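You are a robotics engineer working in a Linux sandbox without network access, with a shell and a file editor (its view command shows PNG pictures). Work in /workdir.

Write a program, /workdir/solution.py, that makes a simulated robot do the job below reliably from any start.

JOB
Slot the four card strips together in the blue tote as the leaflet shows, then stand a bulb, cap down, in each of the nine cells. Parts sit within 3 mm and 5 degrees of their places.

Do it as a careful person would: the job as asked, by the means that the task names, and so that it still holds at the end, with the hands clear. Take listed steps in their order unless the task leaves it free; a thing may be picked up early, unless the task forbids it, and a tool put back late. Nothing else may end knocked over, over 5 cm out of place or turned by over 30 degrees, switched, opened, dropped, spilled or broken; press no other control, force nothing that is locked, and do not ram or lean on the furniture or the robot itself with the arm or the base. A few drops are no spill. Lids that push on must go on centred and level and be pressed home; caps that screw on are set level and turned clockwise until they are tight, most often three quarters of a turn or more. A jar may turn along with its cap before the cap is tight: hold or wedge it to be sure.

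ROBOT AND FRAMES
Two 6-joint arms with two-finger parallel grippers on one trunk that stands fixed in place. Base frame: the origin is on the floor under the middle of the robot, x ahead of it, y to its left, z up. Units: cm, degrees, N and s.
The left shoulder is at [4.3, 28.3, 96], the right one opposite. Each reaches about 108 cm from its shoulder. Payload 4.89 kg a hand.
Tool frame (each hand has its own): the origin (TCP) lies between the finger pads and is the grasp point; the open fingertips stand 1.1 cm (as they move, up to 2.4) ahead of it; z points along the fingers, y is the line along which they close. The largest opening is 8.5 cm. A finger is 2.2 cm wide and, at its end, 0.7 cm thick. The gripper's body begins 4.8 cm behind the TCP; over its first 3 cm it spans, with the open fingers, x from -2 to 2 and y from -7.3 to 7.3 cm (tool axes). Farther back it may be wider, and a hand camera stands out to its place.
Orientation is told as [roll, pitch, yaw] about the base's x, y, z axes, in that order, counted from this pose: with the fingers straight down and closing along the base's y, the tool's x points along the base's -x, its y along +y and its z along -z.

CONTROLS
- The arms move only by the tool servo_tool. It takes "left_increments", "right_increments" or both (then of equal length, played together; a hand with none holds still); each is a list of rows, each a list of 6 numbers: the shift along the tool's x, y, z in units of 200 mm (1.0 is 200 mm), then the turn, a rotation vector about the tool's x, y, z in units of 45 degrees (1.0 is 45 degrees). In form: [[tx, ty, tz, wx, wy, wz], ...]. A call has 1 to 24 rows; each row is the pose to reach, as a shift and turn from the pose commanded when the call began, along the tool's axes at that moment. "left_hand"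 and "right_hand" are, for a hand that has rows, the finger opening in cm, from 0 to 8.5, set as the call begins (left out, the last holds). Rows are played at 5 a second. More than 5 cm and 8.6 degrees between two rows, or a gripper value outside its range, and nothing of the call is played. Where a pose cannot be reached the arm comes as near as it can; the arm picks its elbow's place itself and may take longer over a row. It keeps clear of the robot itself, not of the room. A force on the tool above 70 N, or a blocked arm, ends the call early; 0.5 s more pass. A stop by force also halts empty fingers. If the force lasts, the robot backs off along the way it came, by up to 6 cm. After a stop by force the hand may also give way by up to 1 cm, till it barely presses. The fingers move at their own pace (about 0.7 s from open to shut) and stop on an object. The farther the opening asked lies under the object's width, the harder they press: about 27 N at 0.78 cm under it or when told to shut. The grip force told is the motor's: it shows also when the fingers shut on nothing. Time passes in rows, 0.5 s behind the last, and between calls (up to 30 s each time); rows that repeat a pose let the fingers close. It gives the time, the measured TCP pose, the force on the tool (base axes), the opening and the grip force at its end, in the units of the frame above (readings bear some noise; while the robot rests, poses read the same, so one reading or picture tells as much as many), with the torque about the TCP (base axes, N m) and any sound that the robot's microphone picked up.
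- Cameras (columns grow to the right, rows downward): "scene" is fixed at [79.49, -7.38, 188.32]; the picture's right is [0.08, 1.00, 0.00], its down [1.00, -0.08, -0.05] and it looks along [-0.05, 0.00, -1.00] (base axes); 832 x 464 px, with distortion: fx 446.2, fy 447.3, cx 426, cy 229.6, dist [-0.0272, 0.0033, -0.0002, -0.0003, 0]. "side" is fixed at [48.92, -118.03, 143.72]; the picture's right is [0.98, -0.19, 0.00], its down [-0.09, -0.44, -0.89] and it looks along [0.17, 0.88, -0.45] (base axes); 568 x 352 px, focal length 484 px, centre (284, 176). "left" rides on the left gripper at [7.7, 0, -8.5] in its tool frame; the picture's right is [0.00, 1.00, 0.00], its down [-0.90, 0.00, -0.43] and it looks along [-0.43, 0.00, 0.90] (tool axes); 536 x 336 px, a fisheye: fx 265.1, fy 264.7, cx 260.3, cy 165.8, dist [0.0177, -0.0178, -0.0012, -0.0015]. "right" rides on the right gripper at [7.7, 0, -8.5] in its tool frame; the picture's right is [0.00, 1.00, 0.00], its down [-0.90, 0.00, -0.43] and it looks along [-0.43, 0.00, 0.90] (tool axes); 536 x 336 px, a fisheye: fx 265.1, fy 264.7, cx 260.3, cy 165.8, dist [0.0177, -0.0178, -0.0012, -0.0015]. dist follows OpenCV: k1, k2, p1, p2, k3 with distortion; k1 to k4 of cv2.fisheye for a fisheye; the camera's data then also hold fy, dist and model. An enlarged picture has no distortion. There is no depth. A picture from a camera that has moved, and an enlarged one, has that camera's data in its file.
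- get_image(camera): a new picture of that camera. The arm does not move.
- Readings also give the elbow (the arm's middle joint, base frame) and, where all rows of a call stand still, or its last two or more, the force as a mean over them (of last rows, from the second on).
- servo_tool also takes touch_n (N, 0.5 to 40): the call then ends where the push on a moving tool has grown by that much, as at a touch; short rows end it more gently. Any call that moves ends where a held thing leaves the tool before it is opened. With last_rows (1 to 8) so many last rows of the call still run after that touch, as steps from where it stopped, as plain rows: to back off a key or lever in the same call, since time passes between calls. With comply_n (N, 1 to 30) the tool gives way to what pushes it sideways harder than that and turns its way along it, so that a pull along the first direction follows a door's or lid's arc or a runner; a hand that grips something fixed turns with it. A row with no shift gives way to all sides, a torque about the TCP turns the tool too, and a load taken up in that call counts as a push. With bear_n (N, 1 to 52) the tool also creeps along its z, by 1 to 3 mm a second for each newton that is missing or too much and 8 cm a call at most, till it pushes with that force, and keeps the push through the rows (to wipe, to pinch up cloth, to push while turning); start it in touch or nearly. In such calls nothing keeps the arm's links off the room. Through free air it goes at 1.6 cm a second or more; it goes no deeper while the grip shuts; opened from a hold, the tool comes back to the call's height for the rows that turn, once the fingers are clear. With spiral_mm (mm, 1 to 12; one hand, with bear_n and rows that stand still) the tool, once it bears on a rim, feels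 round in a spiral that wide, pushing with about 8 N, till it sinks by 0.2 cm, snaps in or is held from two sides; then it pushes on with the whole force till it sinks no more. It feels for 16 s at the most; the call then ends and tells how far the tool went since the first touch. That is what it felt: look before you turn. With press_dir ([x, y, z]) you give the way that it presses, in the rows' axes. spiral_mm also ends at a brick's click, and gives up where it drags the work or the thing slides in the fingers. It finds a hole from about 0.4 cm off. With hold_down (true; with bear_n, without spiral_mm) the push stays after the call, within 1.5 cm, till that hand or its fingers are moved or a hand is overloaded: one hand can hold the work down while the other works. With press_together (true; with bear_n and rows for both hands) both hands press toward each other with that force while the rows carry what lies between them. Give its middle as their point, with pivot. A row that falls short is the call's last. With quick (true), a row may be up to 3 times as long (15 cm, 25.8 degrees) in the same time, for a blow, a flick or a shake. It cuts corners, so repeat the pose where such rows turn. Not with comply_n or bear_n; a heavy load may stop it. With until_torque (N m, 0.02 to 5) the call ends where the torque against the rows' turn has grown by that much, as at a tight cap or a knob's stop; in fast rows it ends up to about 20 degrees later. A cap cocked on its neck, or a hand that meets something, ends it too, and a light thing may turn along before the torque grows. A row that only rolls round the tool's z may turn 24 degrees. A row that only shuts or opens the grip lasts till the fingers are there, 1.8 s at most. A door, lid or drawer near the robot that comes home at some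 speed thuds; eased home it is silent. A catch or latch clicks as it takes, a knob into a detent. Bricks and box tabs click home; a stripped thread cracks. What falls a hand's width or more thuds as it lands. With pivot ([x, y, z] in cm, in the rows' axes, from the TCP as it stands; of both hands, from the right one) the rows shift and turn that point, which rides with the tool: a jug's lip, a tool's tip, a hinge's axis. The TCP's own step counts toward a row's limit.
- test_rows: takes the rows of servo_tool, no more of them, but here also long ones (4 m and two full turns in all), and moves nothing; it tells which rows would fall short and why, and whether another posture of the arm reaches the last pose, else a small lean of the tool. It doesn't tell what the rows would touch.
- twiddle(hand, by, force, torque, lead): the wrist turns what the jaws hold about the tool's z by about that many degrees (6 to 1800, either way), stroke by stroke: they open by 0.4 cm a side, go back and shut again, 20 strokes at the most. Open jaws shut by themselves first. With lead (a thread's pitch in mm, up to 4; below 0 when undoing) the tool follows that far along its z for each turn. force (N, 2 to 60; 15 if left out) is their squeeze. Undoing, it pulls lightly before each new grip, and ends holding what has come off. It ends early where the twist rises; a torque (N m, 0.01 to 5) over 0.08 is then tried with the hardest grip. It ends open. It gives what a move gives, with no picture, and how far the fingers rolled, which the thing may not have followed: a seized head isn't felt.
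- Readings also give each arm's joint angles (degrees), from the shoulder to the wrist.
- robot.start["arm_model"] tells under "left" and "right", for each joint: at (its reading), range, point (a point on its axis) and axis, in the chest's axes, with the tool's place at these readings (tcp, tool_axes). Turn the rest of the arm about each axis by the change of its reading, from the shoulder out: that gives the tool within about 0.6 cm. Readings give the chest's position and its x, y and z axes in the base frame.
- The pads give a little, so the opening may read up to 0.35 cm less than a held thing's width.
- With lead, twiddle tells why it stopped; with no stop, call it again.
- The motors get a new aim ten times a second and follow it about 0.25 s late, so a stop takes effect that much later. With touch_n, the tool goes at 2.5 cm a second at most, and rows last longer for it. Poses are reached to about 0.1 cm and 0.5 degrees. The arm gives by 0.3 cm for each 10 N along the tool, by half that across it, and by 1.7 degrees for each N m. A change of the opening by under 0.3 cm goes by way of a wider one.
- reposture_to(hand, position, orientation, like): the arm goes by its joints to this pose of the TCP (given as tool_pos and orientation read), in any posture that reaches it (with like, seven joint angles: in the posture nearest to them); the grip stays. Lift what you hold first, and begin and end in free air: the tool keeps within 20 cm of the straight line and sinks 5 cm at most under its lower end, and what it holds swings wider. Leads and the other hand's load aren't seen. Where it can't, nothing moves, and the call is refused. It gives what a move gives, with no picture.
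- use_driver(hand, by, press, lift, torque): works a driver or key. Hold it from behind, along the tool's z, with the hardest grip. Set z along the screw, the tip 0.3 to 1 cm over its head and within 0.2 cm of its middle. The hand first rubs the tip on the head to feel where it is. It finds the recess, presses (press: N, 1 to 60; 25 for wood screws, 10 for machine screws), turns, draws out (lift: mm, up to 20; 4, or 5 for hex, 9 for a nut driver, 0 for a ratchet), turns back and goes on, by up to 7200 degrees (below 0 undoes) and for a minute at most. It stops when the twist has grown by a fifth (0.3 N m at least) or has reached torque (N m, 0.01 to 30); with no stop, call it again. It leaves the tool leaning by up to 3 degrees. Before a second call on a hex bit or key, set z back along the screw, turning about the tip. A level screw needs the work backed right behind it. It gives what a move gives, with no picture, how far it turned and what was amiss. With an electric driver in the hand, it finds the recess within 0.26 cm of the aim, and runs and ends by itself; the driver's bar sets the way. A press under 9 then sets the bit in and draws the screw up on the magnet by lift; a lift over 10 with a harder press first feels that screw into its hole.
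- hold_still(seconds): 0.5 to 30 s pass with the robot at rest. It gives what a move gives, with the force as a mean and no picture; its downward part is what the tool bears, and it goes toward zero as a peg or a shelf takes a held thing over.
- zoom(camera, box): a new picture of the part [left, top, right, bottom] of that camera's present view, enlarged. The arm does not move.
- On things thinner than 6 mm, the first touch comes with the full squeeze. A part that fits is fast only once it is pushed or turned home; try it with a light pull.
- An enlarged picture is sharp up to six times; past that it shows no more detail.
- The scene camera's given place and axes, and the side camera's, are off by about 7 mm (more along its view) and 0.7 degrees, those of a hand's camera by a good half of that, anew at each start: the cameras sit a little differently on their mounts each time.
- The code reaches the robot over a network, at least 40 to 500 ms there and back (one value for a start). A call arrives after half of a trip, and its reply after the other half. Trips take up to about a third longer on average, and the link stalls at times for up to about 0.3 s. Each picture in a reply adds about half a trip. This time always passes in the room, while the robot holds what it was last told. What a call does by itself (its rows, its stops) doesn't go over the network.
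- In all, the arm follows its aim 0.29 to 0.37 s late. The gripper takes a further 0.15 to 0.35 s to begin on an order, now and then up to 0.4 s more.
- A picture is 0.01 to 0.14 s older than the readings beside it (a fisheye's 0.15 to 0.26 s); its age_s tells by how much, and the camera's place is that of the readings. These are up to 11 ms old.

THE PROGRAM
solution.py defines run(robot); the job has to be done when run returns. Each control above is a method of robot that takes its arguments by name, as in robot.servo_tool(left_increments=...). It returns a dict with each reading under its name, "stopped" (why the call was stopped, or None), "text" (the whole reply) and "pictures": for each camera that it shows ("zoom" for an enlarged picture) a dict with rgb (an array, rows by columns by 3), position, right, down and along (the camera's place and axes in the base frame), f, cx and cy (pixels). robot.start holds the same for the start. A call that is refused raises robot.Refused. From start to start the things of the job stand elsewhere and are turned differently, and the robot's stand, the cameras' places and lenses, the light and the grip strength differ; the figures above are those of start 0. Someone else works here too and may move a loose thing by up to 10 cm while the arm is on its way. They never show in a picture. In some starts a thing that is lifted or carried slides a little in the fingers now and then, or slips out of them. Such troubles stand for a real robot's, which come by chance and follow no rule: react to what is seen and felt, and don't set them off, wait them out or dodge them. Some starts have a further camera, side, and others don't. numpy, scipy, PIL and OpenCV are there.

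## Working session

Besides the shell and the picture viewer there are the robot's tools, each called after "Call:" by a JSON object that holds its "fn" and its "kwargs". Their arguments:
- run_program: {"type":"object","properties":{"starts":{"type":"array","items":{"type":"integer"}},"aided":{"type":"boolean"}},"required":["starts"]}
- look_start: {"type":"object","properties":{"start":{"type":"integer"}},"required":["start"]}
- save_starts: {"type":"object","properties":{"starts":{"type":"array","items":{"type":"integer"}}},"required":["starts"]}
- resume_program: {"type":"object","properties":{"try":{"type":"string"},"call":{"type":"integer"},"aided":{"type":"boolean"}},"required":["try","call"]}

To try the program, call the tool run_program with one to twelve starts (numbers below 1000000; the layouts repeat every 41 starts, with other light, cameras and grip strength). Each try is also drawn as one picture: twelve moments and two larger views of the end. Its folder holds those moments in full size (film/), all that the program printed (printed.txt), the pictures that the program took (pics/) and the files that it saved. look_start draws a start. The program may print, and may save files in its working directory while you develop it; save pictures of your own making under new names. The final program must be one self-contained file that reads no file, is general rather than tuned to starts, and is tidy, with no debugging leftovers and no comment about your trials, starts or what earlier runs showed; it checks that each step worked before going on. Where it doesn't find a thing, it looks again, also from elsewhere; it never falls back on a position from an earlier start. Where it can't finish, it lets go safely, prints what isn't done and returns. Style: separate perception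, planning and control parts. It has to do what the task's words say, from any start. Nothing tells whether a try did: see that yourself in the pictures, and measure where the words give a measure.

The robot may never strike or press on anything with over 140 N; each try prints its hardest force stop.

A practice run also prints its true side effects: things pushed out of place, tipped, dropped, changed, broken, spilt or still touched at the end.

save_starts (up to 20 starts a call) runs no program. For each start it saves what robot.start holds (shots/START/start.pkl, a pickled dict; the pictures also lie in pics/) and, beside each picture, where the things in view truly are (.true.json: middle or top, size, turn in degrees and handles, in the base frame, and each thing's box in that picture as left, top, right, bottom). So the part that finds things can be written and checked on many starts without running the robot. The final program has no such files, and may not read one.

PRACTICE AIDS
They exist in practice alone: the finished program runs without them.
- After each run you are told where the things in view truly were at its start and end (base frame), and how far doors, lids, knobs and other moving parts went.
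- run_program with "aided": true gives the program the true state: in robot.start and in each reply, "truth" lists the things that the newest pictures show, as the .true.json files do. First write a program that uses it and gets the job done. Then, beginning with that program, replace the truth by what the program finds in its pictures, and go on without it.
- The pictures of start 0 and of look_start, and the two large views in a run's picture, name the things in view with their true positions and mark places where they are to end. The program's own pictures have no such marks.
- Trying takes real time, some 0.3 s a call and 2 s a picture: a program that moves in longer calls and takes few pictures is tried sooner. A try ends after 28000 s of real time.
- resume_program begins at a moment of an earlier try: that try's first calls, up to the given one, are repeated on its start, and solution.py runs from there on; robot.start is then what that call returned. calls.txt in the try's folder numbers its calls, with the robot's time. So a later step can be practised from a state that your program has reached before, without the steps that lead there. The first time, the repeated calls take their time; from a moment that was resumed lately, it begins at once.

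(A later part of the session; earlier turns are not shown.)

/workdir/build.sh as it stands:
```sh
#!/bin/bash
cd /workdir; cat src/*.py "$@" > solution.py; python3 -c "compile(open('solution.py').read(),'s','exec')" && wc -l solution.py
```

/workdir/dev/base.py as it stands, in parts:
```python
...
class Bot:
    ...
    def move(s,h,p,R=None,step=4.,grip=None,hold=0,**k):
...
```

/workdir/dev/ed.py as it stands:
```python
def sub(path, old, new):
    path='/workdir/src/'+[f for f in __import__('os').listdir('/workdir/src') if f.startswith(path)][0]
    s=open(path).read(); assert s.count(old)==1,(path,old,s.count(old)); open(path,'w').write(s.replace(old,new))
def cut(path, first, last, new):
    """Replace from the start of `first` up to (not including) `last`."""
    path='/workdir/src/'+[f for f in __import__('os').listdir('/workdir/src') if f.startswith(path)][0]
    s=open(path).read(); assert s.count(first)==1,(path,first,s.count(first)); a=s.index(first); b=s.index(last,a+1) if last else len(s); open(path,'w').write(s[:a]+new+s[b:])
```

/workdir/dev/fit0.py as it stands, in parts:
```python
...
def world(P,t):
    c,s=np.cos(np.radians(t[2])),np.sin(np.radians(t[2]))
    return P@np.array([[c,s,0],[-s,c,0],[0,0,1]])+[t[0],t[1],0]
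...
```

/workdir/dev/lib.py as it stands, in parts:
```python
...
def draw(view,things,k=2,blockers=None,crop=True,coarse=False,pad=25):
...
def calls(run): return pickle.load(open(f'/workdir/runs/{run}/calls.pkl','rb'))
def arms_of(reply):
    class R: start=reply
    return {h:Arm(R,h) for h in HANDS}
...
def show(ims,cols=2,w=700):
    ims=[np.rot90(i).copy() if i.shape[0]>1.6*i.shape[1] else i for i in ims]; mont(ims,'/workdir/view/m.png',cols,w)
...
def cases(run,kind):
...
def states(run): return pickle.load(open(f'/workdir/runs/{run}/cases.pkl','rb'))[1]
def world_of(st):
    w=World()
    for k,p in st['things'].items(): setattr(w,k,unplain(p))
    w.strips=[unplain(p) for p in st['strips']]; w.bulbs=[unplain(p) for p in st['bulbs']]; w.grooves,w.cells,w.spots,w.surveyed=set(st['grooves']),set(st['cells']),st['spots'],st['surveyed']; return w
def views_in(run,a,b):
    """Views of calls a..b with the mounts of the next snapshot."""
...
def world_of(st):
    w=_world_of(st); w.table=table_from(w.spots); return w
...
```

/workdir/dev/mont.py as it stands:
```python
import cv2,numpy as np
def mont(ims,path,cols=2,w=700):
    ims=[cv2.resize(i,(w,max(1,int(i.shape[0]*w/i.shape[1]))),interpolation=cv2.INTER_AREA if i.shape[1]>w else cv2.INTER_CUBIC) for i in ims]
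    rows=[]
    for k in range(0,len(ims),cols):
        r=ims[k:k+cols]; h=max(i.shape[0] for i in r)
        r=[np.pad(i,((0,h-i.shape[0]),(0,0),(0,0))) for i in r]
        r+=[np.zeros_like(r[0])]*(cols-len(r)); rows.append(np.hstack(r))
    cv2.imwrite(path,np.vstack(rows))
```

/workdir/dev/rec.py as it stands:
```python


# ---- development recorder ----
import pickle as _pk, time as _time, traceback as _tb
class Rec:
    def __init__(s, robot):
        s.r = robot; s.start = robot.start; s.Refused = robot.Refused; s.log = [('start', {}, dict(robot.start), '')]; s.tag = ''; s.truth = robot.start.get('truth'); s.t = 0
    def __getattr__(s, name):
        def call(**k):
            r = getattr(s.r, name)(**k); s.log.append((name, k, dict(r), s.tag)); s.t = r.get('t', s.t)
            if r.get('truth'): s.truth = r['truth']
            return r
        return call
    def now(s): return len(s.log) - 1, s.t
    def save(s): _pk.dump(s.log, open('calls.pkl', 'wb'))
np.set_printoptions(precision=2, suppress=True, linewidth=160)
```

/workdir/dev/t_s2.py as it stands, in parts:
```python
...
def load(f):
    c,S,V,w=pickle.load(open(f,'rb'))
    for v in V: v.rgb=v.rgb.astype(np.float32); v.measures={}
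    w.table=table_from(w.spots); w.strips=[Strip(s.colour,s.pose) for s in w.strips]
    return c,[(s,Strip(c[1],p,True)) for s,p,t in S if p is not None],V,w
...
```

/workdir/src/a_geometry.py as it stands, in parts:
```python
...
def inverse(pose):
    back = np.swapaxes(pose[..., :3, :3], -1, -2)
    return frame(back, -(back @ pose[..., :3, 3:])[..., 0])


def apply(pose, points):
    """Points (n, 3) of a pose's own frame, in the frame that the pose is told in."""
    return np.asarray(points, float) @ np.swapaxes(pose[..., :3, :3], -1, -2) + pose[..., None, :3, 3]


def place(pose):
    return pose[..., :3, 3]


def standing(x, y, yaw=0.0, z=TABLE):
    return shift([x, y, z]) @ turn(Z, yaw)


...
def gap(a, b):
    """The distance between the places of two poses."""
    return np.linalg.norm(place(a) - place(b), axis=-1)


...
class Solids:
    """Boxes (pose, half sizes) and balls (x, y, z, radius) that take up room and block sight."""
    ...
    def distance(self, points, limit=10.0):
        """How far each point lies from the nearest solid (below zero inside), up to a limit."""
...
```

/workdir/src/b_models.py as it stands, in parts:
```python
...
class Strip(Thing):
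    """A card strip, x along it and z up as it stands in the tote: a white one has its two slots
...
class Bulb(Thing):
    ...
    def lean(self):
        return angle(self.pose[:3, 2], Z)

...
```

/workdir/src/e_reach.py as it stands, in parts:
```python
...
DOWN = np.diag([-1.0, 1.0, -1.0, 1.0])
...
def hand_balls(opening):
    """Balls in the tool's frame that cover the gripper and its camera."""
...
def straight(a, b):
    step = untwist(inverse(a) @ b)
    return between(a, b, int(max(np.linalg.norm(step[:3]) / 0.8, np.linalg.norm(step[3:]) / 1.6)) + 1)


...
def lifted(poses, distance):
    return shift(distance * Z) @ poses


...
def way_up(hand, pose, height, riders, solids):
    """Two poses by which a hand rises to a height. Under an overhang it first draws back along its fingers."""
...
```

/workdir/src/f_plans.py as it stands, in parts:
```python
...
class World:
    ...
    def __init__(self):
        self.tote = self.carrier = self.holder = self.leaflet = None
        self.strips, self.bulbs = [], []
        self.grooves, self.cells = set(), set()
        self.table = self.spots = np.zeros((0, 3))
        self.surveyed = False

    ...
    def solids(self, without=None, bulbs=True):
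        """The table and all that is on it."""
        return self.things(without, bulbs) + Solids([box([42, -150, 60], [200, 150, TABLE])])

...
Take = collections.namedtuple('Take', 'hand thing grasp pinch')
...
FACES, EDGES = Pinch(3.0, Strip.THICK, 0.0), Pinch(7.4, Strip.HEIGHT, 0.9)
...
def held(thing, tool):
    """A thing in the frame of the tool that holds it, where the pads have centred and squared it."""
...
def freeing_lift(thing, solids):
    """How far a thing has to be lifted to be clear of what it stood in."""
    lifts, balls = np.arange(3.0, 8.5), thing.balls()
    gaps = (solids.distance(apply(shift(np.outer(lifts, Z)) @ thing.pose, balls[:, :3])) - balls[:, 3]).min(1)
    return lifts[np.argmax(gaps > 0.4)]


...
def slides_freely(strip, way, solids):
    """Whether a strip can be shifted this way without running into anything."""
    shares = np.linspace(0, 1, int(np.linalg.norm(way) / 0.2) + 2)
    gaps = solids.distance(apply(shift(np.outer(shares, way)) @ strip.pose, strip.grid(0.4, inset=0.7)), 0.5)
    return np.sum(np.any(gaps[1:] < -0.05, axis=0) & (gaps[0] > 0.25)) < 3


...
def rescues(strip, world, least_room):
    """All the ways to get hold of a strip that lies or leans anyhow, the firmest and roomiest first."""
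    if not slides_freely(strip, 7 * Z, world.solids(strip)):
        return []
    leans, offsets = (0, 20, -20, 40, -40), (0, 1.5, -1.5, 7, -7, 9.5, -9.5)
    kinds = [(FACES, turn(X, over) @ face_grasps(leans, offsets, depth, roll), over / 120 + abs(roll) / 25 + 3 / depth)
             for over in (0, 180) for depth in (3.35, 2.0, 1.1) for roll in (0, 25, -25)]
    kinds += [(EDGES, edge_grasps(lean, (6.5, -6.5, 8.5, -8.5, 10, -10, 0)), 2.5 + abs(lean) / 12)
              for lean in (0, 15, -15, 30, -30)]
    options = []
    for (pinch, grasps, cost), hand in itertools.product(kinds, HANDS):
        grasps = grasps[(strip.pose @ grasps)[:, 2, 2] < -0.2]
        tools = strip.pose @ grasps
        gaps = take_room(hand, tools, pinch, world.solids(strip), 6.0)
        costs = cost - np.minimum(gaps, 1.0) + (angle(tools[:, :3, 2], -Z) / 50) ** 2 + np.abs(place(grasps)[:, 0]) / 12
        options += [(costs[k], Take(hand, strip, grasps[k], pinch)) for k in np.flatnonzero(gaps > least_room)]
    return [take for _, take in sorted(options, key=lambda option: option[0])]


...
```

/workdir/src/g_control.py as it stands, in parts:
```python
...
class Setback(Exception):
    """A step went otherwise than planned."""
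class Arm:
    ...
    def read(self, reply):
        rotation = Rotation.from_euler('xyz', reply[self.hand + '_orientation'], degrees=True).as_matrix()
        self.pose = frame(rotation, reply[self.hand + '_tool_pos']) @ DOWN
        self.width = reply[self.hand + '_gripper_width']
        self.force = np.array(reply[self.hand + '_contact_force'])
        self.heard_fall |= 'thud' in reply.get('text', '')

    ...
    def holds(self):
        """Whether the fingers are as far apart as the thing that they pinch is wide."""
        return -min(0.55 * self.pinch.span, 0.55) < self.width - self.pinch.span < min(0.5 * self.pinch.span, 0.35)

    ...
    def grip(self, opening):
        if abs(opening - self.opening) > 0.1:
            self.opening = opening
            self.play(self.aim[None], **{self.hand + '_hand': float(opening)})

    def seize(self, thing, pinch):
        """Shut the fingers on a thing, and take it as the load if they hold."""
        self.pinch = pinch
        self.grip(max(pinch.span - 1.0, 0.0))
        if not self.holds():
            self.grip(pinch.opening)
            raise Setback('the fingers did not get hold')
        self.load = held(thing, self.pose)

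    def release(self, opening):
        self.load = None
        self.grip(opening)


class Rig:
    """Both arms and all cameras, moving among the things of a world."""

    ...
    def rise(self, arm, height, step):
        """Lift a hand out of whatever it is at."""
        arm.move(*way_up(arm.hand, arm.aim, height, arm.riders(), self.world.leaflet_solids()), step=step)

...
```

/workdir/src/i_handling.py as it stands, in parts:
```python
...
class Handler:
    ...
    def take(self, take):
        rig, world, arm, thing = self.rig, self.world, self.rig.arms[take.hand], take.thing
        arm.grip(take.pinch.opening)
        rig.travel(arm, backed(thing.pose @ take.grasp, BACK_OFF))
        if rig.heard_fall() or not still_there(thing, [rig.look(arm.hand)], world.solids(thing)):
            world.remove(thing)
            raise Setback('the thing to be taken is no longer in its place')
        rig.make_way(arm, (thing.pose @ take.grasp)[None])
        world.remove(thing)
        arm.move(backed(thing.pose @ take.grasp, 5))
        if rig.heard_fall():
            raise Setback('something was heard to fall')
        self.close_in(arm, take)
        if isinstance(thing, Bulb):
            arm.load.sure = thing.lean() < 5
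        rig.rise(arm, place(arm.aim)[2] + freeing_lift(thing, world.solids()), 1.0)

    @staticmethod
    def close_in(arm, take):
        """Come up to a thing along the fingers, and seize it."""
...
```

```bash
cd /workdir/dev; python3 - <<'E'
from lib import *
import re
for run,I in (('032_start144',(285,313)),('032_start148',(258,283,372,373)),('032_start143',(110,))):
    L=calls(run)
    for i in I:
        n,k,r,_=L[i]; print(run,i,k.get('left_hand'),r['left_gripper_width'],r['left_finger_force'],r['left_contact_force'],r['stopped'])
print(Strip.THICK)
for f in sorted(glob.glob('/workdir/runs/0[123]*/log.txt')):
    T=open(f).read().split('\n'); last=None
    for l in T:
        if 'TAKE' in l: last=l if 'Bulb' not in l else None
        elif last and ('seized' in l or 'not get hold' in l):
            m=re.search(r'\[([^\]]*)\] tool tilt (\d+) lean (\d+) open ([\d.]+)',last)
            if m:
                g=[float(x) for x in m.group(1).split()]
                if abs(g[2])>2.9 and m.group(4)=='3.0': print(f.split('/')[-2],g,m.group(3),l[11:].strip()[-22:])
            last=None
E
```

```text
032_start144 285 0.0 0.82 41.9 [-1.1, -2.8, 10.7] None
032_start144 313 0.0 0.89 41.8 [-2.8, -3.3, 11.3] None
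032_start148 258 0.0 0.49 28.4 [-0.1, 0.0, 3.0] None
032_start148 283 0.0 0.52 29.3 [-0.4, 0.0, 2.3] None
032_start148 372 None 7.4 0.0 [-0.2, 0.6, 0.0] None
032_start148 373 5.6 5.58 0.4 [1.1, -0.2, 1.0] None
032_start143 110 0.0 0.48 35.9 [0.5, 0.3, 1.3] None
0.3
013_start0 [7.0, 0.0, 3.73] 0 seized 0.29
026_start142 [7.0, 0.0, 3.73] 0 seized 0.26
026_start147 [-1.5, 0.0, 3.73] 0 seized 0.27
032_start142 [-7.0, 0.0, 3.73] 0 seized 0.28
032_start143 [0.0, 0.0, 4.63] 0 ngers did not get hold
032_start144 [-9.99, 0.0, 3.64] 20 seized 0.31
032_start144 [9.5, 0.6, 3.59] 25 ngers did not get hold
032_start144 [9.5, 0.6, 3.59] 25 ngers did not get hold
032_start144 [9.5, 0.6, 3.59] 25 ngers did not get hold
032_start148 [1.5, 0.0, 4.63] 0 ngers did not get hold
032_start148 [0.0, 0.0, 4.63] 0 ngers did not get hold
```

```bash
cd /workdir; grep -E "TAKE|PUT|SETBACK|  stray|DROP|NUDGE|follow|HANDED" runs/032_start148/log.txt | cut -c1-200 | head -32; grep -n "def is_near" -A4 src/*.py; grep -n "def gap" -A3 src/*.py
```

```text
 27   66.0 TAKE left white [69.98 35.23 78.1 ] yaw -19.9 tilt 0.2 err [-0.12 -0.07  0.  ] true yaw -20.0 tilt 0 [0.   0.   2.38] tool tilt 0 lean 0 open 3.0
 32   81.5    follow left free left [0.11 0.13 0.04] F [ 0.6  0.  -0.8]
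 35   86.1 DROP at 5 of 82 [70.04 35.13 85.22]
 36   87.6 SETBACK in put_strip the left hand lost what it held
 53  121.5   stray white [67.19 27.54 74.  ] [47, 49, 51, 53, 40] white [69.14 32.52 78.49] yaw 160.1 tilt 53.1 err [-0.06 -0.08 -0.01] true yaw -20.0 tilt 53 0.75
 61  154.8   stray white [116. -50.  76.] [56, 59, 61, 40] white [111.77 -46.76  82.82] yaw 86.2 tilt 91.9 err [ 45.27 -72.16   4.72] true yaw -20.0 tilt 3 0.61
 68  176.6   stray white [78. 30. 76.] [64, 66, 68, 40] white [69.08 32.52 78.52] yaw 160.1 tilt 53.3 err [-0.12 -0.08  0.02] true yaw -20.0 tilt 53 0.86
 68  176.6   stray brown [67.19 27.54 74.  ] [47, 49, 51, 53, 40] brown [68.07 30.01 78.09] yaw 160.1 tilt 4.5 err [-0.13 -0.09 -0.01] true yaw -20.0 tilt 5 0.62
 74  199.5   stray brown [68.78  1.07 74.  ] [70, 72, 74, 40] None 0.09
 74  199.5 SETBACK in step a strip is missing
 88  236.9   stray white [67.19 27.51 74.  ] [82, 84, 86, 88, 76] white [69.14 32.52 78.47] yaw 160.0 tilt 53.0 err [-0.06 -0.08 -0.03] true yaw -20.0 tilt 53 0.81
 88  236.9   stray brown [67.19 27.51 74.  ] [82, 84, 86, 88, 76] None 0.42
 94  266.3   stray brown [68.81  1.06 74.  ] [90, 92, 94, 76] None 0.19
 94  266.3 TAKE left white [69.14 32.52 78.47] yaw 160.0 tilt 53.0 err [-0.06 -0.08 -0.03] true yaw -20.0 tilt 53 [ 6.5  -0.88  0.  ] tool tilt 37 lean 90 open 7.4
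100  291.7    follow left touched left [-0.31 -0.63 -1.02] F [-0.4  0.1  2.1]
100  291.7 SETBACK in take the fingers met something on their way
119  334.3   stray white [65.51 22.83 74.  ] [112, 114, 117, 119, 105] white [69.12 32.54 78.51] yaw 160.1 tilt 53.0 err [-0.08 -0.06  0.01] true yaw -20.0 tilt 53 0.78
127  368.6   stray white [116. -50.  76.] [122, 125, 127, 105] None 0.53
134  390.5   stray white [66. 34. 76.] [130, 132, 134, 105] white [69.12 32.6  78.59] yaw 160.1 tilt 50.6 err [-0.08  0.    0.09] true yaw -20.0 tilt 53 0.85
134  390.5   stray brown [65.51 22.83 74.  ] [112, 114, 117, 119, 105] None 0.41
140  415.7   stray brown [68.81  1.12 74.  ] [136, 138, 140, 105] None 0.44
140  415.7 SETBACK in step a strip is missing
155  460.7   stray white [67.19 27.6  74.  ] [149, 151, 153, 155, 142] white [69.13 32.59 78.57] yaw 160.0 tilt 51.2 err [-0.07 -0.01  0.07] true yaw -20.0 tilt 53 0.80
155  460.7   stray brown [67.19 27.6  74.  ] [149, 151, 153, 155, 142] brown [68.11 30.02 78.12] yaw 160.1 tilt 4.4 err [-0.09 -0.08  0.02] true yaw -20.0 tilt 5 0.67
161  491.7   stray brown [68.78  1.05 74.  ] [157, 159, 161, 142] None 0.30
161  491.7 NUDGE left [56.35 37.24 80.38] [ 3.57 -1.3   0.  ] False tilt 0
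165  512.9    follow left free left [0.13 0.01 0.01] F [ 0.1 -0.4 -0.3]
182  551.5   stray white [67.18 27.53 74.  ] [176, 178, 180, 182, 169] white [72.13 31.41 78.48] yaw 160.2 tilt 53.6 err [-0.07 -0.09 -0.02] true yaw -20.0 tilt 53 0.85
182  551.5   stray brown [67.18 27.53 74.  ] [176, 178, 180, 182, 169] None 0.43
189  585.1   stray brown [68.78  1.11 74.  ] [184, 186, 189, 169] None 0.39
189  585.1 SETBACK in step a strip is missing
205  631.3   stray white [67.28 27.79 74.  ] [198, 200, 202, 205, 191] white [72.17 31.51 78.57] yaw 160.0 tilt 51.0 err [-0.03  0.01  0.07] true yaw -20.0 tilt 53 0.87
src/a_geometry.py:92:def is_near(a, b, distance, degrees):
src/a_geometry.py-93-    """Whether two poses agree in their places and in the directions of their z axes."""
src/a_geometry.py-94-    return gap(a, b) < distance and angle(a[:3, 2], b[:3, 2]) < degrees
src/a_geometry.py-95-
src/a_geometry.py-96-
src/a_geometry.py:87:def gap(a, b):
src/a_geometry.py-88-    """The distance between the places of two poses."""
src/a_geometry.py-89-    return np.linalg.norm(place(a) - place(b), axis=-1)
src/a_geometry.py-90-
```

```bash
cd /workdir/dev; python3 - <<'E'
from lib import *
run='032_start148'; L=calls(run); C=cases(run,'there')
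for i in (100,371):
    c=[c for c in C if c[0]<i and isinstance(c[1],Strip)][-1]; s,blk=c[1],c[4]; A=arms_of(L[i][2])['left']; B=hand_balls(7.4); P=apply(A.pose,B[:,:3])
    g=s.solids().distance(P,3)-B[:,3]; h=blk.distance(P,3)-B[:,3]
    print(i,'own',g.min().round(2),B[g.argmin()],'others',h.min().round(2),B[h.argmin()],P[h.argmin()],'strip in tool',place(inverse(A.pose)@s.pose),L[i][2]['left_torque'])
E
grep -h -A6 "TAKE.*open 7.4" ../runs/0[23]*/log.txt | grep -E "TAKE.*7.4|seiz|follow|met some" | sed -E 's/.*(TAKE).*yaw [-0-9.]+ (tilt [0-9.]+) err.*/\n\2/; s/.*follow \w+ (\w+) left (\[[^]]*\]).*/\1 \2/; s/.*(seized.*|hold|way)$/\1/' | tr '\n' ' ' | sed 's/  tilt/\ntilt/g' | grep -v "tilt 90.0"
```

```text
100 own -1.2 [  0.    0.  -19.    4.2] others -1.2 [  0.    0.  -19.    4.2] [67.49 46.63 95.36] strip in tool [ 6.46 -0.1   2.11] [-0.11, -0.02, -0.01]
371 own -1.2 [  0.    0.  -19.    4.2] others -1.2 [  0.    0.  -19.    4.2] [86.85 28.9  92.78] strip in tool [-6.47  0.19  1.56] [0.06, -0.03, 0.04]
 tilt 88.0 free [-0.04  0.01 -0.02] seized 6.57
tilt 108.7 touched [-0.    0.05 -0.14] hold
tilt 86.0 free [-0.03 -0.02 -0.05] seized 6.61
tilt 100.9 free [-0.02 -0.04  0.13] seized 6.55
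tilt 101.6 touched [-0.03  0.05 -0.48] seized 6.56  58  179.7 SETBACK in follow the left hand lost what it held
tilt 102.1 free [-0.06 -0.02  0.05] seized 6.62
tilt 95.6 free [-0.1  -0.12 -0.12] seized 6.61
tilt 36.5 free [ 0.03 -0.13  0.03] seized 6.58
tilt 87.7 free [ 0.01  0.18 -0.07] seized 6.61
tilt 53.0 touched [-0.31 -0.63 -1.02] way
tilt 52.1 touched [-0.2  -0.43 -0.45] hold 
```

```bash
cd /workdir/dev; python3 - <<'E'
from ed import *
sub('g','''    def seize(self, thing, pinch):
        """Shut the fingers on a thing, and take it as the load if they hold."""
        self.pinch = pinch
        self.grip(max(pinch.span - 1.0, 0.0))
        if not self.holds():
            self.grip(pinch.opening)
            raise Setback('the fingers did not get hold')
        self.load = held(thing, self.pose)
''','''    def seize(self, thing, pinch):
        """Shut the fingers on a thing, and take it as the load if they hold.

        A strip that its supports keep askew between the pads comes square once it is lifted a little."""
        self.pinch = pinch
        self.grip(max(pinch.span - 1.0, 0.0))
        tool = self.pose
        if pinch is FACES and self.width > pinch.span and not self.holds() and self.partner.load is None:
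            self.move(lifted(tool, 3), step=0.4, rest=2, touch=8)
            if not self.holds():
                self.move(tool, step=0.4, touch=4)
        if not self.holds():
            self.grip(pinch.opening)
            raise Setback('the fingers did not get hold')
        self.load = held(thing, tool)
''')
sub('i','''        self.close_in(arm, take)
        if isinstance(thing, Bulb):
            arm.load.sure = thing.lean() < 5
        rig.rise(arm, place(arm.aim)[2] + freeing_lift(thing, world.solids()), 1.0)
''','''        world.tried_grasps.append(thing.pose @ take.grasp)
        self.close_in(arm, take)
        if isinstance(thing, Bulb):
            arm.load.sure = thing.lean() < 5
        rig.rise(arm, place(thing.pose @ take.grasp)[2] + freeing_lift(thing, world.solids()), 1.0)
''')
sub('f','''        self.strips, self.bulbs = [], []
''','''        self.strips, self.bulbs, self.tried_grasps = [], [], []
''')
sub('f','''    """All the ways to get hold of a strip that lies or leans anyhow, the firmest and roomiest first."""
''','''    """All the ways to get hold of a strip that lies or leans anyhow: untried, firm and roomy ones first."""
''')
sub('f','''        options += [(costs[k], Take(hand, strip, grasps[k], pinch))''','''        costs += 3 * sum(gap(tools, tried) < 2.0 for tried in world.tried_grasps)
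        options += [(costs[k], Take(hand, strip, grasps[k], pinch))''')
E
grep -n "def between" -A8 ../src/a_geometry.py; python3 - <<'E'
from lib import *
# a rise of no length
p=standing(70,20,0,90)@DOWN
a,b=way_up('left',p,89.9,hand_balls(0),Solids()); print(gap(a,p),gap(b,p),straight(a,b).shape)
E
cd ..; ./build.sh dev/rec.py dev/trace.py dev/drop.py
```

```text
109:def between(a, b, steps):
110-    """Poses on the straight way from a to b, without a."""
111-    return a @ twist(np.outer(np.arange(1, steps + 1) / steps, untwist(inverse(a) @ b)))
112-
113-
114-class Solids:
115-    """Boxes (pose, half sizes) and balls (x, y, z, radius) that take up room and block sight."""
116-
117-    def __init__(self, boxes=(), balls=()):
0.0 0.0 (1, 4, 4)
2655 solution.py
```

Call:
{"fn": "run_program", "kwargs": {"starts": [143,144,148,162,163,164,165,166], "aided": true}}

```text
start 143: the program ran to its end; ended at 557 s after 221 calls; force stops 0; side effects: none; picture: runs/033_start143/film.png
truly, at the start (base frame, cm): divider tote middle [80.7, -0.1, 76.8], turned 87.0 degrees; white partition strip middle [83.2, 31.7, 78.1], turned -2.0 degrees; brown partition strip middle [83.0, 26.7, 78.1], turned -2.0 degrees; white partition strip middle [82.9, 21.7, 78.1], turned -2.0 degrees; brown partition strip middle [82.7, 16.7, 78.1], turned -2.0 degrees; pearl bulb middle [70.0, -48.8, 78.4], turned -41.0 degrees; pearl bulb middle [101.0, -30.5, 78.4], turned -167.0 degrees; pearl bulb middle [65.3, -30.0, 78.4], turned 0.0 degrees; pearl bulb middle [78.2, -48.6, 78.4], turned 77.0 degrees; pearl bulb middle [90.6, -51.1, 78.4], turned 153.0 degrees; pearl bulb middle [92.6, -17.8, 78.4], turned 178.0 degrees; pearl bulb middle [72.5, -16.4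, 77.0], turned -77.0 degrees; pearl bulb middle [83.0, -27.3, 79.0], turned -155.0 degrees; pearl bulb middle [86.3, -38.3, 79.0], turned 33.0 degrees; strip holder middle [82.9, 24.2, 75.3], turned -92.0 degrees
truly, at the end (base frame, cm): divider tote middle [80.8, 0.1, 76.8], turned 87.0 degrees; white partition strip middle [84.4, -0.1, 77.7], turned -93.0 degrees; brown partition strip middle [80.5, -3.8, 77.7], turned -3.0 degrees; white partition strip middle [77.1, 0.3, 77.7], turned -93.0 degrees; brown partition strip middle [82.4, 13.2, 77.3], turned -3.0 degrees; pearl bulb middle [70.0, -48.8, 78.4], turned -41.0 degrees; pearl bulb middle [101.0, -30.5, 78.4], turned -167.0 degrees; pearl bulb middle [65.3, -30.0, 78.4], turned 0.0 degrees; pearl bulb middle [78.2, -48.6, 78.4], turned 77.0 degrees; pearl bulb middle [90.6, -51.1, 78.4], turned 153.0 degrees; pearl bulb middle [92.6, -17.8, 78.4], turned 178.0 degrees; pearl bulb middle [72.5, -16.2, 76.5], turned -69.0 degrees; pearl bulb middle [83.0, -27.3, 79.0], turned -155.0 degrees; pearl bulb middle [86.3, -38.3, 79.0], turned 33.0 degrees; strip holder middle [82.9, 24.3, 75.3], turned -92.0 degrees; leaflet middle [108.9, 4.4, 87.3], turned -84.0 degrees
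Setback: the left hand lost what it held.
Setback: the left hand lost what it held.
Setback: the left hand lost what it held.
Setback: the left hand lost what it held.
Setback: no brown strip can be taken.
Setback: no brown strip can be taken.
Setback: no brown strip can be taken.
STOP same setback three times
calls 221 t 556

start 144: the program ran to its end; ended at 623 s after 266 calls; force stops 0; side effects: none; picture: runs/033_start144/film.png
truly, at the start (base frame, cm): divider tote middle [87.1, -1.2, 76.8], turned -11.0 degrees; white partition strip middle [87.8, 36.7, 78.1], turned -14.0 degrees; brown partition strip middle [86.6, 31.9, 78.1], turned -14.0 degrees; white partition strip middle [85.4, 27.0, 78.1], turned -14.0 degrees; brown partition strip middle [84.2, 22.2, 78.1], turned -14.0 degrees; pearl bulb middle [95.5, -22.5, 79.0], turned -90.0 degrees; pearl bulb middle [106.7, -22.8, 78.4], turned -90.0 degrees; pearl bulb middle [82.6, -47.8, 78.4], turned 32.0 degrees; pearl bulb middle [87.5, -22.5, 79.0], turned 21.0 degrees; pearl bulb middle [87.5, -30.5, 79.0], turned 58.0 degrees; pearl bulb middle [109.0, -32.5, 78.4], turned -39.0 degrees; pearl bulb middle [71.1, -33.1, 78.4], turned -37.0 degrees; pearl bulb middle [71.5, -20.7, 78.4], turned 124.0 degrees; pearl bulb middle [73.7, -49.0, 78.4], turned -172.0 degrees; bulb carrier middle [87.5, -30.5, 75.4], turned -90.0 degrees; strip holder middle [86.0, 29.5, 75.3], turned -104.0 degrees
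truly, at the end (base frame, cm): divider tote middle [87.0, -1.3, 76.8], turned -11.0 degrees; white partition strip middle [87.7, 2.4, 77.7], turned -11.0 degrees; brown partition strip middle [90.9, -2.0, 77.7], turned -101.0 degrees; white partition strip middle [86.3, -4.9, 77.7], turned -11.0 degrees; brown partition strip middle [83.0, -0.6, 77.7], turned -101.0 degrees; pearl bulb middle [95.5, -22.5, 79.0], turned -90.0 degrees; pearl bulb middle [106.7, -22.8, 78.4], turned -90.0 degrees; pearl bulb middle [82.6, -47.8, 78.4], turned 32.0 degrees; pearl bulb middle [87.5, -22.5, 79.0], turned 21.0 degrees; pearl bulb middle [87.5, -30.5, 79.0], turned 58.0 degrees; pearl bulb middle [109.0, -32.5, 78.4], turned -39.0 degrees; pearl bulb middle [71.1, -33.1, 78.4], turned -37.0 degrees; pearl bulb middle [71.5, -20.7, 78.4], turned 124.0 degrees; pearl bulb middle [73.7, -49.0, 78.4], turned -172.0 degrees; bulb carrier middle [87.5, -30.5, 75.4], turned -90.0 degrees; strip holder middle [85.9, 29.0, 75.3], turned -104.0 degrees
Setback: the left hand lost what it held.
Setback: the left hand lost what it held.
Setback: the left hand lost what it held.
Setback: the left hand lost what it held.
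STOP strips home
calls 266 t 623

start 148: the program ran to its end; ended at 600 s after 258 calls; force stops 0; side effects: none; picture: runs/033_start148/film.png
truly, at the start (base frame, cm): divider tote middle [68.9, 1.2, 76.8], turned 95.0 degrees; white partition strip middle [70.1, 35.3, 78.1], turned -20.0 degrees; brown partition strip middle [68.4, 30.6, 78.1], turned -20.0 degrees; white partition strip middle [66.7, 25.9, 78.1], turned -20.0 degrees; brown partition strip middle [65.0, 21.2, 78.1], turned -20.0 degrees; pearl bulb middle [85.8, -21.2, 78.4], turned -94.0 degrees; pearl bulb middle [85.1, -40.1, 78.4], turned 52.0 degrees; pearl bulb middle [71.6, -31.6, 79.0], turned -5.0 degrees; pearl bulb middle [51.1, -8.2, 78.4], turned -117.0 degrees; pearl bulb middle [72.7, -46.4, 78.4], turned 112.0 degrees; pearl bulb middle [81.4, -17.5, 76.2], turned -53.0 degrees; pearl bulb middle [50.8, -24.2, 78.4], turned 14.0 degrees; pearl bulb middle [50.9, -42.8, 78.4], turned 32.0 degrees; pearl bulb middle [64.8, -46.0, 78.4], turned -9.0 degrees; strip holder middle [67.5, 28.3, 75.3], turned -110.0 degrees; bulb carrier middle [67.5, -30.5, 75.4], turned -90.0 degrees
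truly, at the end (base frame, cm): divider tote middle [69.0, 0.9, 76.8], turned 95.0 degrees; white partition strip middle [72.7, 1.2, 77.7], turned -85.0 degrees; brown partition strip middle [69.4, -3.0, 77.7], turned 5.0 degrees; white partition strip middle [65.3, 0.6, 77.7], turned -85.0 degrees; brown partition strip middle [68.6, 4.9, 77.7], turned 5.0 degrees; pearl bulb middle [85.8, -21.2, 78.4], turned -94.0 degrees; pearl bulb middle [85.1, -40.1, 78.4], turned 52.0 degrees; pearl bulb middle [71.6, -31.6, 79.0], turned -5.0 degrees; pearl bulb middle [51.1, -8.2, 78.4], turned -117.0 degrees; pearl bulb middle [72.7, -46.4, 78.4], turned 112.0 degrees; pearl bulb middle [81.4, -17.5, 76.2], turned -53.0 degrees; pearl bulb middle [50.8, -24.2, 78.4], turned 14.0 degrees; pearl bulb middle [50.9, -42.8, 78.4], turned 32.0 degrees; pearl bulb middle [64.8, -46.0, 78.4], turned -9.0 degrees; strip holder middle [67.4, 27.9, 75.3], turned -110.0 degrees; bulb carrier middle [67.5, -30.5, 75.4], turned -90.0 degrees
Setback: the left hand lost what it held.
Setback: the left hand lost what it held.
Setback: the left hand lost what it held.
Setback: the thing to be taken is no longer in its place.
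Setback: the left hand lost what it held.
STOP strips home
calls 258 t 599

start 162: the program ran to its end; ended at 550 s after 205 calls; force stops 0; side effects: none; picture: runs/033_start162/film.png
truly, at the start (base frame, cm): divider tote middle [80.2, 0.7, 76.8], turned -102.0 degrees; white partition strip middle [75.8, 35.4, 78.1], turned -28.0 degrees; brown partition strip middle [73.4, 31.0, 78.1], turned -28.0 degrees; white partition strip middle [71.1, 26.6, 78.1], turned -28.0 degrees; brown partition strip middle [68.7, 22.1, 78.1], turned -28.0 degrees; pearl bulb middle [97.9, -39.0, 78.4], turned -145.0 degrees; pearl bulb middle [60.6, -32.8, 78.4], turned -135.0 degrees; pearl bulb middle [74.3, -31.7, 79.0], turned 72.0 degrees; pearl bulb middle [96.1, -23.6, 78.4], turned -170.0 degrees; pearl bulb middle [82.9, -52.8, 78.4], turned -89.0 degrees; pearl bulb middle [81.8, -31.5, 79.0], turned 176.0 degrees; pearl bulb middle [61.9, -20.4, 78.4], turned 66.0 degrees; pearl bulb middle [83.7, -15.8, 76.0], turned -140.0 degrees; pearl bulb middle [61.7, -43.9, 78.4], turned 57.0 degrees; bulb carrier middle [77.5, -30.5, 75.4], turned -90.0 degrees; strip holder middle [72.3, 28.8, 75.3], turned -118.0 degrees
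truly, at the end (base frame, cm): divider tote middle [80.1, 0.8, 76.8], turned -101.0 degrees; white partition strip middle [83.8, 0.1, 77.7], turned -101.0 degrees; brown partition strip middle [79.4, -3.0, 77.7], turned -11.0 degrees; white partition strip middle [76.5, 1.6, 77.7], turned 79.0 degrees; brown partition strip middle [81.0, 4.8, 77.7], turned -11.0 degrees; pearl bulb middle [97.9, -39.0, 78.4], turned -145.0 degrees; pearl bulb middle [60.6, -32.8, 78.4], turned -135.0 degrees; pearl bulb middle [74.3, -31.7, 79.0], turned 72.0 degrees; pearl bulb middle [96.1, -23.6, 78.4], turned -170.0 degrees; pearl bulb middle [82.9, -52.8, 78.4], turned -89.0 degrees; pearl bulb middle [81.8, -31.5, 79.0], turned 176.0 degrees; pearl bulb middle [61.9, -20.4, 78.4], turned 66.0 degrees; pearl bulb middle [83.7, -15.8, 76.0], turned -140.0 degrees; pearl bulb middle [61.7, -43.9, 78.4], turned 57.0 degrees; leaflet middle [107.8, 8.0, 87.3], turned -88.0 degrees; strip holder middle [72.3, 28.9, 75.3], turned -118.0 degrees
Setback: the left hand lost what it held.
Setback: the left hand lost what it held.
Setback: the left hand lost what it held.
Setback: the left hand lost what it held.
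STOP strips home
calls 205 t 548

start 163: the program ran to its end; ended at 583 s after 236 calls; force stops 0; side effects: none; picture: runs/033_start163/film.png
truly, at the start (base frame, cm): divider tote middle [75.0, 0.9, 76.8], turned -109.0 degrees; white partition strip middle [68.2, 38.0, 78.1], turned 2.0 degrees; brown partition strip middle [68.4, 33.0, 78.1], turned 2.0 degrees; white partition strip middle [68.7, 28.0, 78.1], turned 2.0 degrees; brown partition strip middle [68.9, 23.0, 78.1], turned 2.0 degrees; pearl bulb middle [76.2, -28.0, 79.0], turned -7.0 degrees; pearl bulb middle [55.8, -22.6, 78.4], turned -142.0 degrees; pearl bulb middle [66.2, -51.7, 78.4], turned 110.0 degrees; pearl bulb middle [55.3, -11.6, 78.4], turned 81.0 degrees; pearl bulb middle [94.9, -30.2, 78.4], turned 78.0 degrees; pearl bulb middle [88.4, -20.2, 78.4], turned -141.0 degrees; pearl bulb middle [54.6, 3.0, 78.4], turned -10.0 degrees; pearl bulb middle [56.6, -32.6, 78.4], turned 77.0 degrees; pearl bulb middle [62.5, -43.7, 78.4], turned 117.0 degrees; bulb carrier middle [72.5, -30.5, 75.4], turned -90.0 degrees; strip holder middle [68.5, 30.5, 75.3], turned -88.0 degrees
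truly, at the end (base frame, cm): divider tote middle [75.1, 0.7, 76.8], turned -109.0 degrees; white partition strip middle [78.6, -0.5, 77.7], turned -109.0 degrees; brown partition strip middle [76.3, 4.5, 77.7], turned 161.0 degrees; white partition strip middle [71.6, 1.9, 77.7], turned 71.0 degrees; brown partition strip middle [73.8, -3.0, 77.7], turned -19.0 degrees; pearl bulb middle [76.2, -28.0, 79.0], turned -7.0 degrees; pearl bulb middle [55.8, -22.6, 78.4], turned -142.0 degrees; pearl bulb middle [66.2, -51.7, 78.4], turned 110.0 degrees; pearl bulb middle [55.3, -11.6, 78.4], turned 81.0 degrees; pearl bulb middle [94.9, -30.2, 78.4], turned 78.0 degrees; pearl bulb middle [88.4, -20.2, 78.4], turned -141.0 degrees; pearl bulb middle [54.6, 3.0, 78.4], turned -10.0 degrees; pearl bulb middle [56.6, -32.6, 78.4], turned 77.0 degrees; pearl bulb middle [62.5, -43.7, 78.4], turned 117.0 degrees; bulb carrier middle [72.5, -30.5, 75.4], turned -90.0 degrees; strip holder middle [68.5, 30.7, 75.3], turned -87.0 degrees
Setback: the left hand lost what it held.
Setback: the left hand lost what it held.
Setback: the left hand lost what it held.
Setback: the left hand lost what it held.
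STOP strips home
calls 236 t 582

start 164: the program ran to its end; ended at 663 s after 273 calls; force stops 0; side effects: none; picture: runs/033_start164/film.png
truly, at the start (base frame, cm): divider tote middle [78.7, 1.2, 76.8], turned 180.0 degrees; white partition strip middle [71.4, 39.6, 78.1], turned 28.0 degrees; brown partition strip middle [73.8, 35.2, 78.1], turned 28.0 degrees; white partition strip middle [76.2, 30.8, 78.1], turned 28.0 degrees; brown partition strip middle [78.5, 26.4, 78.1], turned 28.0 degrees; pearl bulb middle [91.9, -15.3, 78.4], turned -171.0 degrees; pearl bulb middle [93.8, -24.3, 78.4], turned -66.0 degrees; pearl bulb middle [77.4, -33.5, 79.0], turned 4.0 degrees; pearl bulb middle [61.0, -0.6, 78.4], turned 65.0 degrees; pearl bulb middle [61.5, -30.8, 78.4], turned -115.0 degrees; pearl bulb middle [94.8, -35.6, 78.4], turned 14.0 degrees; pearl bulb middle [69.5, -17.5, 79.0], turned 132.0 degrees; pearl bulb middle [60.6, -15.8, 78.4], turned 110.0 degrees; pearl bulb middle [80.7, -42.5, 78.4], turned -2.0 degrees; strip holder middle [75.0, 33.0, 75.3], turned -62.0 degrees; bulb carrier middle [77.5, -25.5, 75.4], turned -90.0 degrees
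truly, at the end (base frame, cm): divider tote middle [78.7, 1.1, 76.8], turned -179.0 degrees; white partition strip middle [78.7, -2.6, 77.7], turned 1.0 degrees; brown partition strip middle [82.7, 1.2, 77.7], turned -89.0 degrees; white partition strip middle [78.6, 4.8, 77.7], turned -179.0 degrees; brown partition strip middle [74.7, 1.1, 77.7], turned 90.0 degrees; pearl bulb middle [91.9, -15.3, 78.4], turned -171.0 degrees; pearl bulb middle [93.8, -24.3, 78.4], turned -66.0 degrees; pearl bulb middle [77.4, -33.5, 79.0], turned 4.0 degrees; pearl bulb middle [61.0, -0.6, 78.4], turned 65.0 degrees; pearl bulb middle [61.5, -30.8, 78.4], turned -115.0 degrees; pearl bulb middle [94.8, -35.6, 78.4], turned 14.0 degrees; pearl bulb middle [69.5, -17.5, 79.0], turned 132.0 degrees; pearl bulb middle [60.6, -15.8, 78.4], turned 110.0 degrees; pearl bulb middle [80.7, -42.5, 78.4], turned -2.0 degrees; bulb carrier middle [77.5, -25.5, 75.4], turned -90.0 degrees; strip holder middle [74.9, 33.0, 75.3], turned -63.0 degrees
Setback: the left hand lost what it held.
Setback: the left hand lost what it held.
Setback: the left hand lost what it held.
Setback: the left hand lost what it held.
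STOP strips home
calls 273 t 663

start 165: the program ran to its end; ended at 577 s after 229 calls; force stops 0; side effects: none; picture: runs/033_start165/film.png
truly, at the start (base frame, cm): divider tote middle [75.6, 7.3, 76.8], turned -11.0 degrees; white partition strip middle [75.7, 42.4, 78.1], turned 11.0 degrees; brown partition strip middle [76.7, 37.5, 78.1], turned 11.0 degrees; white partition strip middle [77.6, 32.6, 78.1], turned 11.0 degrees; brown partition strip middle [78.6, 27.7, 78.1], turned 11.0 degrees; pearl bulb middle [100.3, -19.1, 78.4], turned 73.0 degrees; pearl bulb middle [61.4, -32.7, 78.4], turned 119.0 degrees; pearl bulb middle [72.9, -41.9, 78.4], turned -52.0 degrees; pearl bulb middle [61.3, -24.4, 78.4], turned 52.0 degrees; pearl bulb middle [88.9, -11.6, 78.4], turned 93.0 degrees; pearl bulb middle [104.0, -29.4, 78.4], turned 69.0 degrees; pearl bulb middle [82.4, -43.8, 78.4], turned -80.0 degrees; pearl bulb middle [61.2, -12.7, 78.4], turned 20.0 degrees; pearl bulb middle [93.3, -41.5, 78.4], turned 159.0 degrees; strip holder middle [77.1, 35.1, 75.3], turned -79.0 degrees; bulb carrier middle [77.5, -25.5, 75.4], turned -90.0 degrees
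truly, at the end (base frame, cm): divider tote middle [75.6, 7.2, 76.8], turned -11.0 degrees; white partition strip middle [74.8, 3.6, 77.7], turned -11.0 degrees; brown partition strip middle [71.7, 7.9, 77.7], turned -101.0 degrees; white partition strip middle [76.3, 10.8, 77.7], turned 169.0 degrees; brown partition strip middle [79.5, 6.4, 77.7], turned 79.0 degrees; pearl bulb middle [100.3, -19.1, 78.4], turned 73.0 degrees; pearl bulb middle [61.4, -32.7, 78.4], turned 119.0 degrees; pearl bulb middle [72.9, -41.9, 78.4], turned -52.0 degrees; pearl bulb middle [61.3, -24.4, 78.4], turned 52.0 degrees; pearl bulb middle [88.9, -11.6, 78.4], turned 93.0 degrees; pearl bulb middle [104.0, -29.4, 78.4], turned 69.0 degrees; pearl bulb middle [82.4, -43.8, 78.4], turned -80.0 degrees; pearl bulb middle [61.2, -12.7, 78.4], turned 20.0 degrees; pearl bulb middle [93.3, -41.5, 78.4], turned 159.0 degrees; strip holder middle [77.2, 34.9, 75.3], turned -79.0 degrees; leaflet middle [109.8, 8.4, 87.3], turned -104.0 degrees
Setback: the left hand lost what it held.
Setback: the left hand lost what it held.
Setback: the left hand lost what it held.
Setback: the left hand lost what it held.
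STOP strips home
calls 229 t 576

start 166: the program ran to its end; ended at 651 s after 266 calls; force stops 0; side effects: none; picture: runs/033_start166/film.png
truly, at the start (base frame, cm): divider tote middle [79.6, 4.8, 76.8], turned -14.0 degrees; white partition strip middle [83.4, 43.9, 78.1], turned -17.0 degrees; brown partition strip middle [81.9, 39.1, 78.1], turned -17.0 degrees; white partition strip middle [80.5, 34.3, 78.1], turned -17.0 degrees; brown partition strip middle [79.1, 29.5, 78.1], turned -17.0 degrees; pearl bulb middle [91.7, -47.3, 78.4], turned 9.0 degrees; pearl bulb middle [98.4, -19.3, 78.4], turned -56.0 degrees; pearl bulb middle [110.7, -27.2, 78.4], turned -86.0 degrees; pearl bulb middle [85.9, -15.7, 79.0], turned 90.0 degrees; pearl bulb middle [82.5, -25.5, 79.0], turned 58.0 degrees; pearl bulb middle [73.4, -44.9, 78.4], turned -22.0 degrees; pearl bulb middle [65.6, -31.0, 78.4], turned 60.0 degrees; pearl bulb middle [67.3, -20.2, 76.0], turned 96.0 degrees; pearl bulb middle [83.6, -44.1, 78.4], turned 45.0 degrees; bulb carrier middle [82.5, -25.5, 75.4], turned -90.0 degrees; strip holder middle [81.2, 36.7, 75.3], turned -107.0 degrees
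truly, at the end (base frame, cm): divider tote middle [79.8, 4.9, 76.8], turned -14.0 degrees; white partition strip middle [80.7, 8.5, 77.7], turned 166.0 degrees; brown partition strip middle [83.6, 3.9, 77.7], turned -104.0 degrees; white partition strip middle [78.9, 1.4, 77.7], turned -14.0 degrees; brown partition strip middle [75.9, 6.0, 77.7], turned 76.0 degrees; pearl bulb middle [91.7, -47.3, 78.4], turned 9.0 degrees; pearl bulb middle [98.4, -19.3, 78.4], turned -56.0 degrees; pearl bulb middle [110.7, -27.2, 78.4], turned -86.0 degrees; pearl bulb middle [85.9, -15.7, 79.0], turned 90.0 degrees; pearl bulb middle [82.5, -25.5, 79.0], turned 58.0 degrees; pearl bulb middle [73.4, -44.9, 78.4], turned -22.0 degrees; pearl bulb middle [65.6, -31.0, 78.4], turned 60.0 degrees; pearl bulb middle [67.3, -20.2, 76.0], turned 96.0 degrees; pearl bulb middle [83.6, -44.1, 78.4], turned 45.0 degrees; bulb carrier middle [82.5, -25.5, 75.4], turned -90.0 degrees; strip holder middle [81.3, 36.7, 75.3], turned -107.0 degrees
Setback: the left hand lost what it held.
Setback: the left hand lost what it held.
Setback: the left hand lost what it held.
Setback: the left hand lost what it held.
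STOP strips home
calls 266 t 650
```

```bash
cd /workdir; grep -E "TAKE|PUT|SETBACK|  stray|DROP|NUDGE|HANDED" runs/033_start143/log.txt | cut -c1-200 | tail -9; cd dev; python3 - <<'E'
from lib import *
run='033_start143'; st=states(run)[-2]; w=world_of(st); print(st['i'],[(s.colour,s.stray) for s in w.strips])
V,_=views_in(run,st['i']-16,st['i'])
show([draw(v,w.strips,2,pad=70) for v in V[-7:-3]],4,400)
for s in w.strips:
    print(s.pose, slides_freely(s,7*Z,w.solids(s)), [len(rescues(s,w,r)) for r in (0.25,0,-0.2)])
E
```

```text
166  400.3 TAKE left brown [82.79 16.56 78.08] yaw -1.8 tilt 0.1 err [ 0.09 -0.24 -0.02] true yaw -2.0 tilt 0 [0.   0.   1.73] tool tilt 0 lean 0 open 3.0
174  414.2 DROP at 17 of 47 [82.48 14.72 89.9 ]
175  415.6 SETBACK in put_strip the left hand lost what it held
192  453.3   stray brown [83.06 24.11 74.  ] [185, 187, 189, 192, 178] brown [82.51 13.06 77.3 ] yaw -3.5 tilt 11.8 err [ 0.11 -0.14  0.  ] true yaw -3.0 tilt 12 0.94
192  453.3 SETBACK in step no brown strip can be taken
207  507.2   stray brown [83.05 24.11 74.  ] [201, 203, 205, 207, 195] brown [82.52 13.03 77.25] yaw 176.5 tilt 11.6 err [ 0.12 -0.17 -0.05] true yaw -3.0 tilt 12 0.96
207  507.2 SETBACK in step no brown strip can be taken
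221  556.2   stray brown [83.05 24.12 74.  ] [215, 217, 219, 221, 209] brown [82.53 13.03 77.27] yaw -3.6 tilt 11.6 err [ 0.13 -0.17 -0.03] true yaw -3.0 tilt 12 0.91
221  556.2 SETBACK in step no brown strip can be taken
221 [('brown', True)]
[[ 1.    0.06 -0.01 82.53]
 [-0.06  0.98 -0.2  13.03]
 [ 0.    0.2   0.98 77.27]
 [ 0.    0.    0.    1.  ]] True [0, 13, 86]
```

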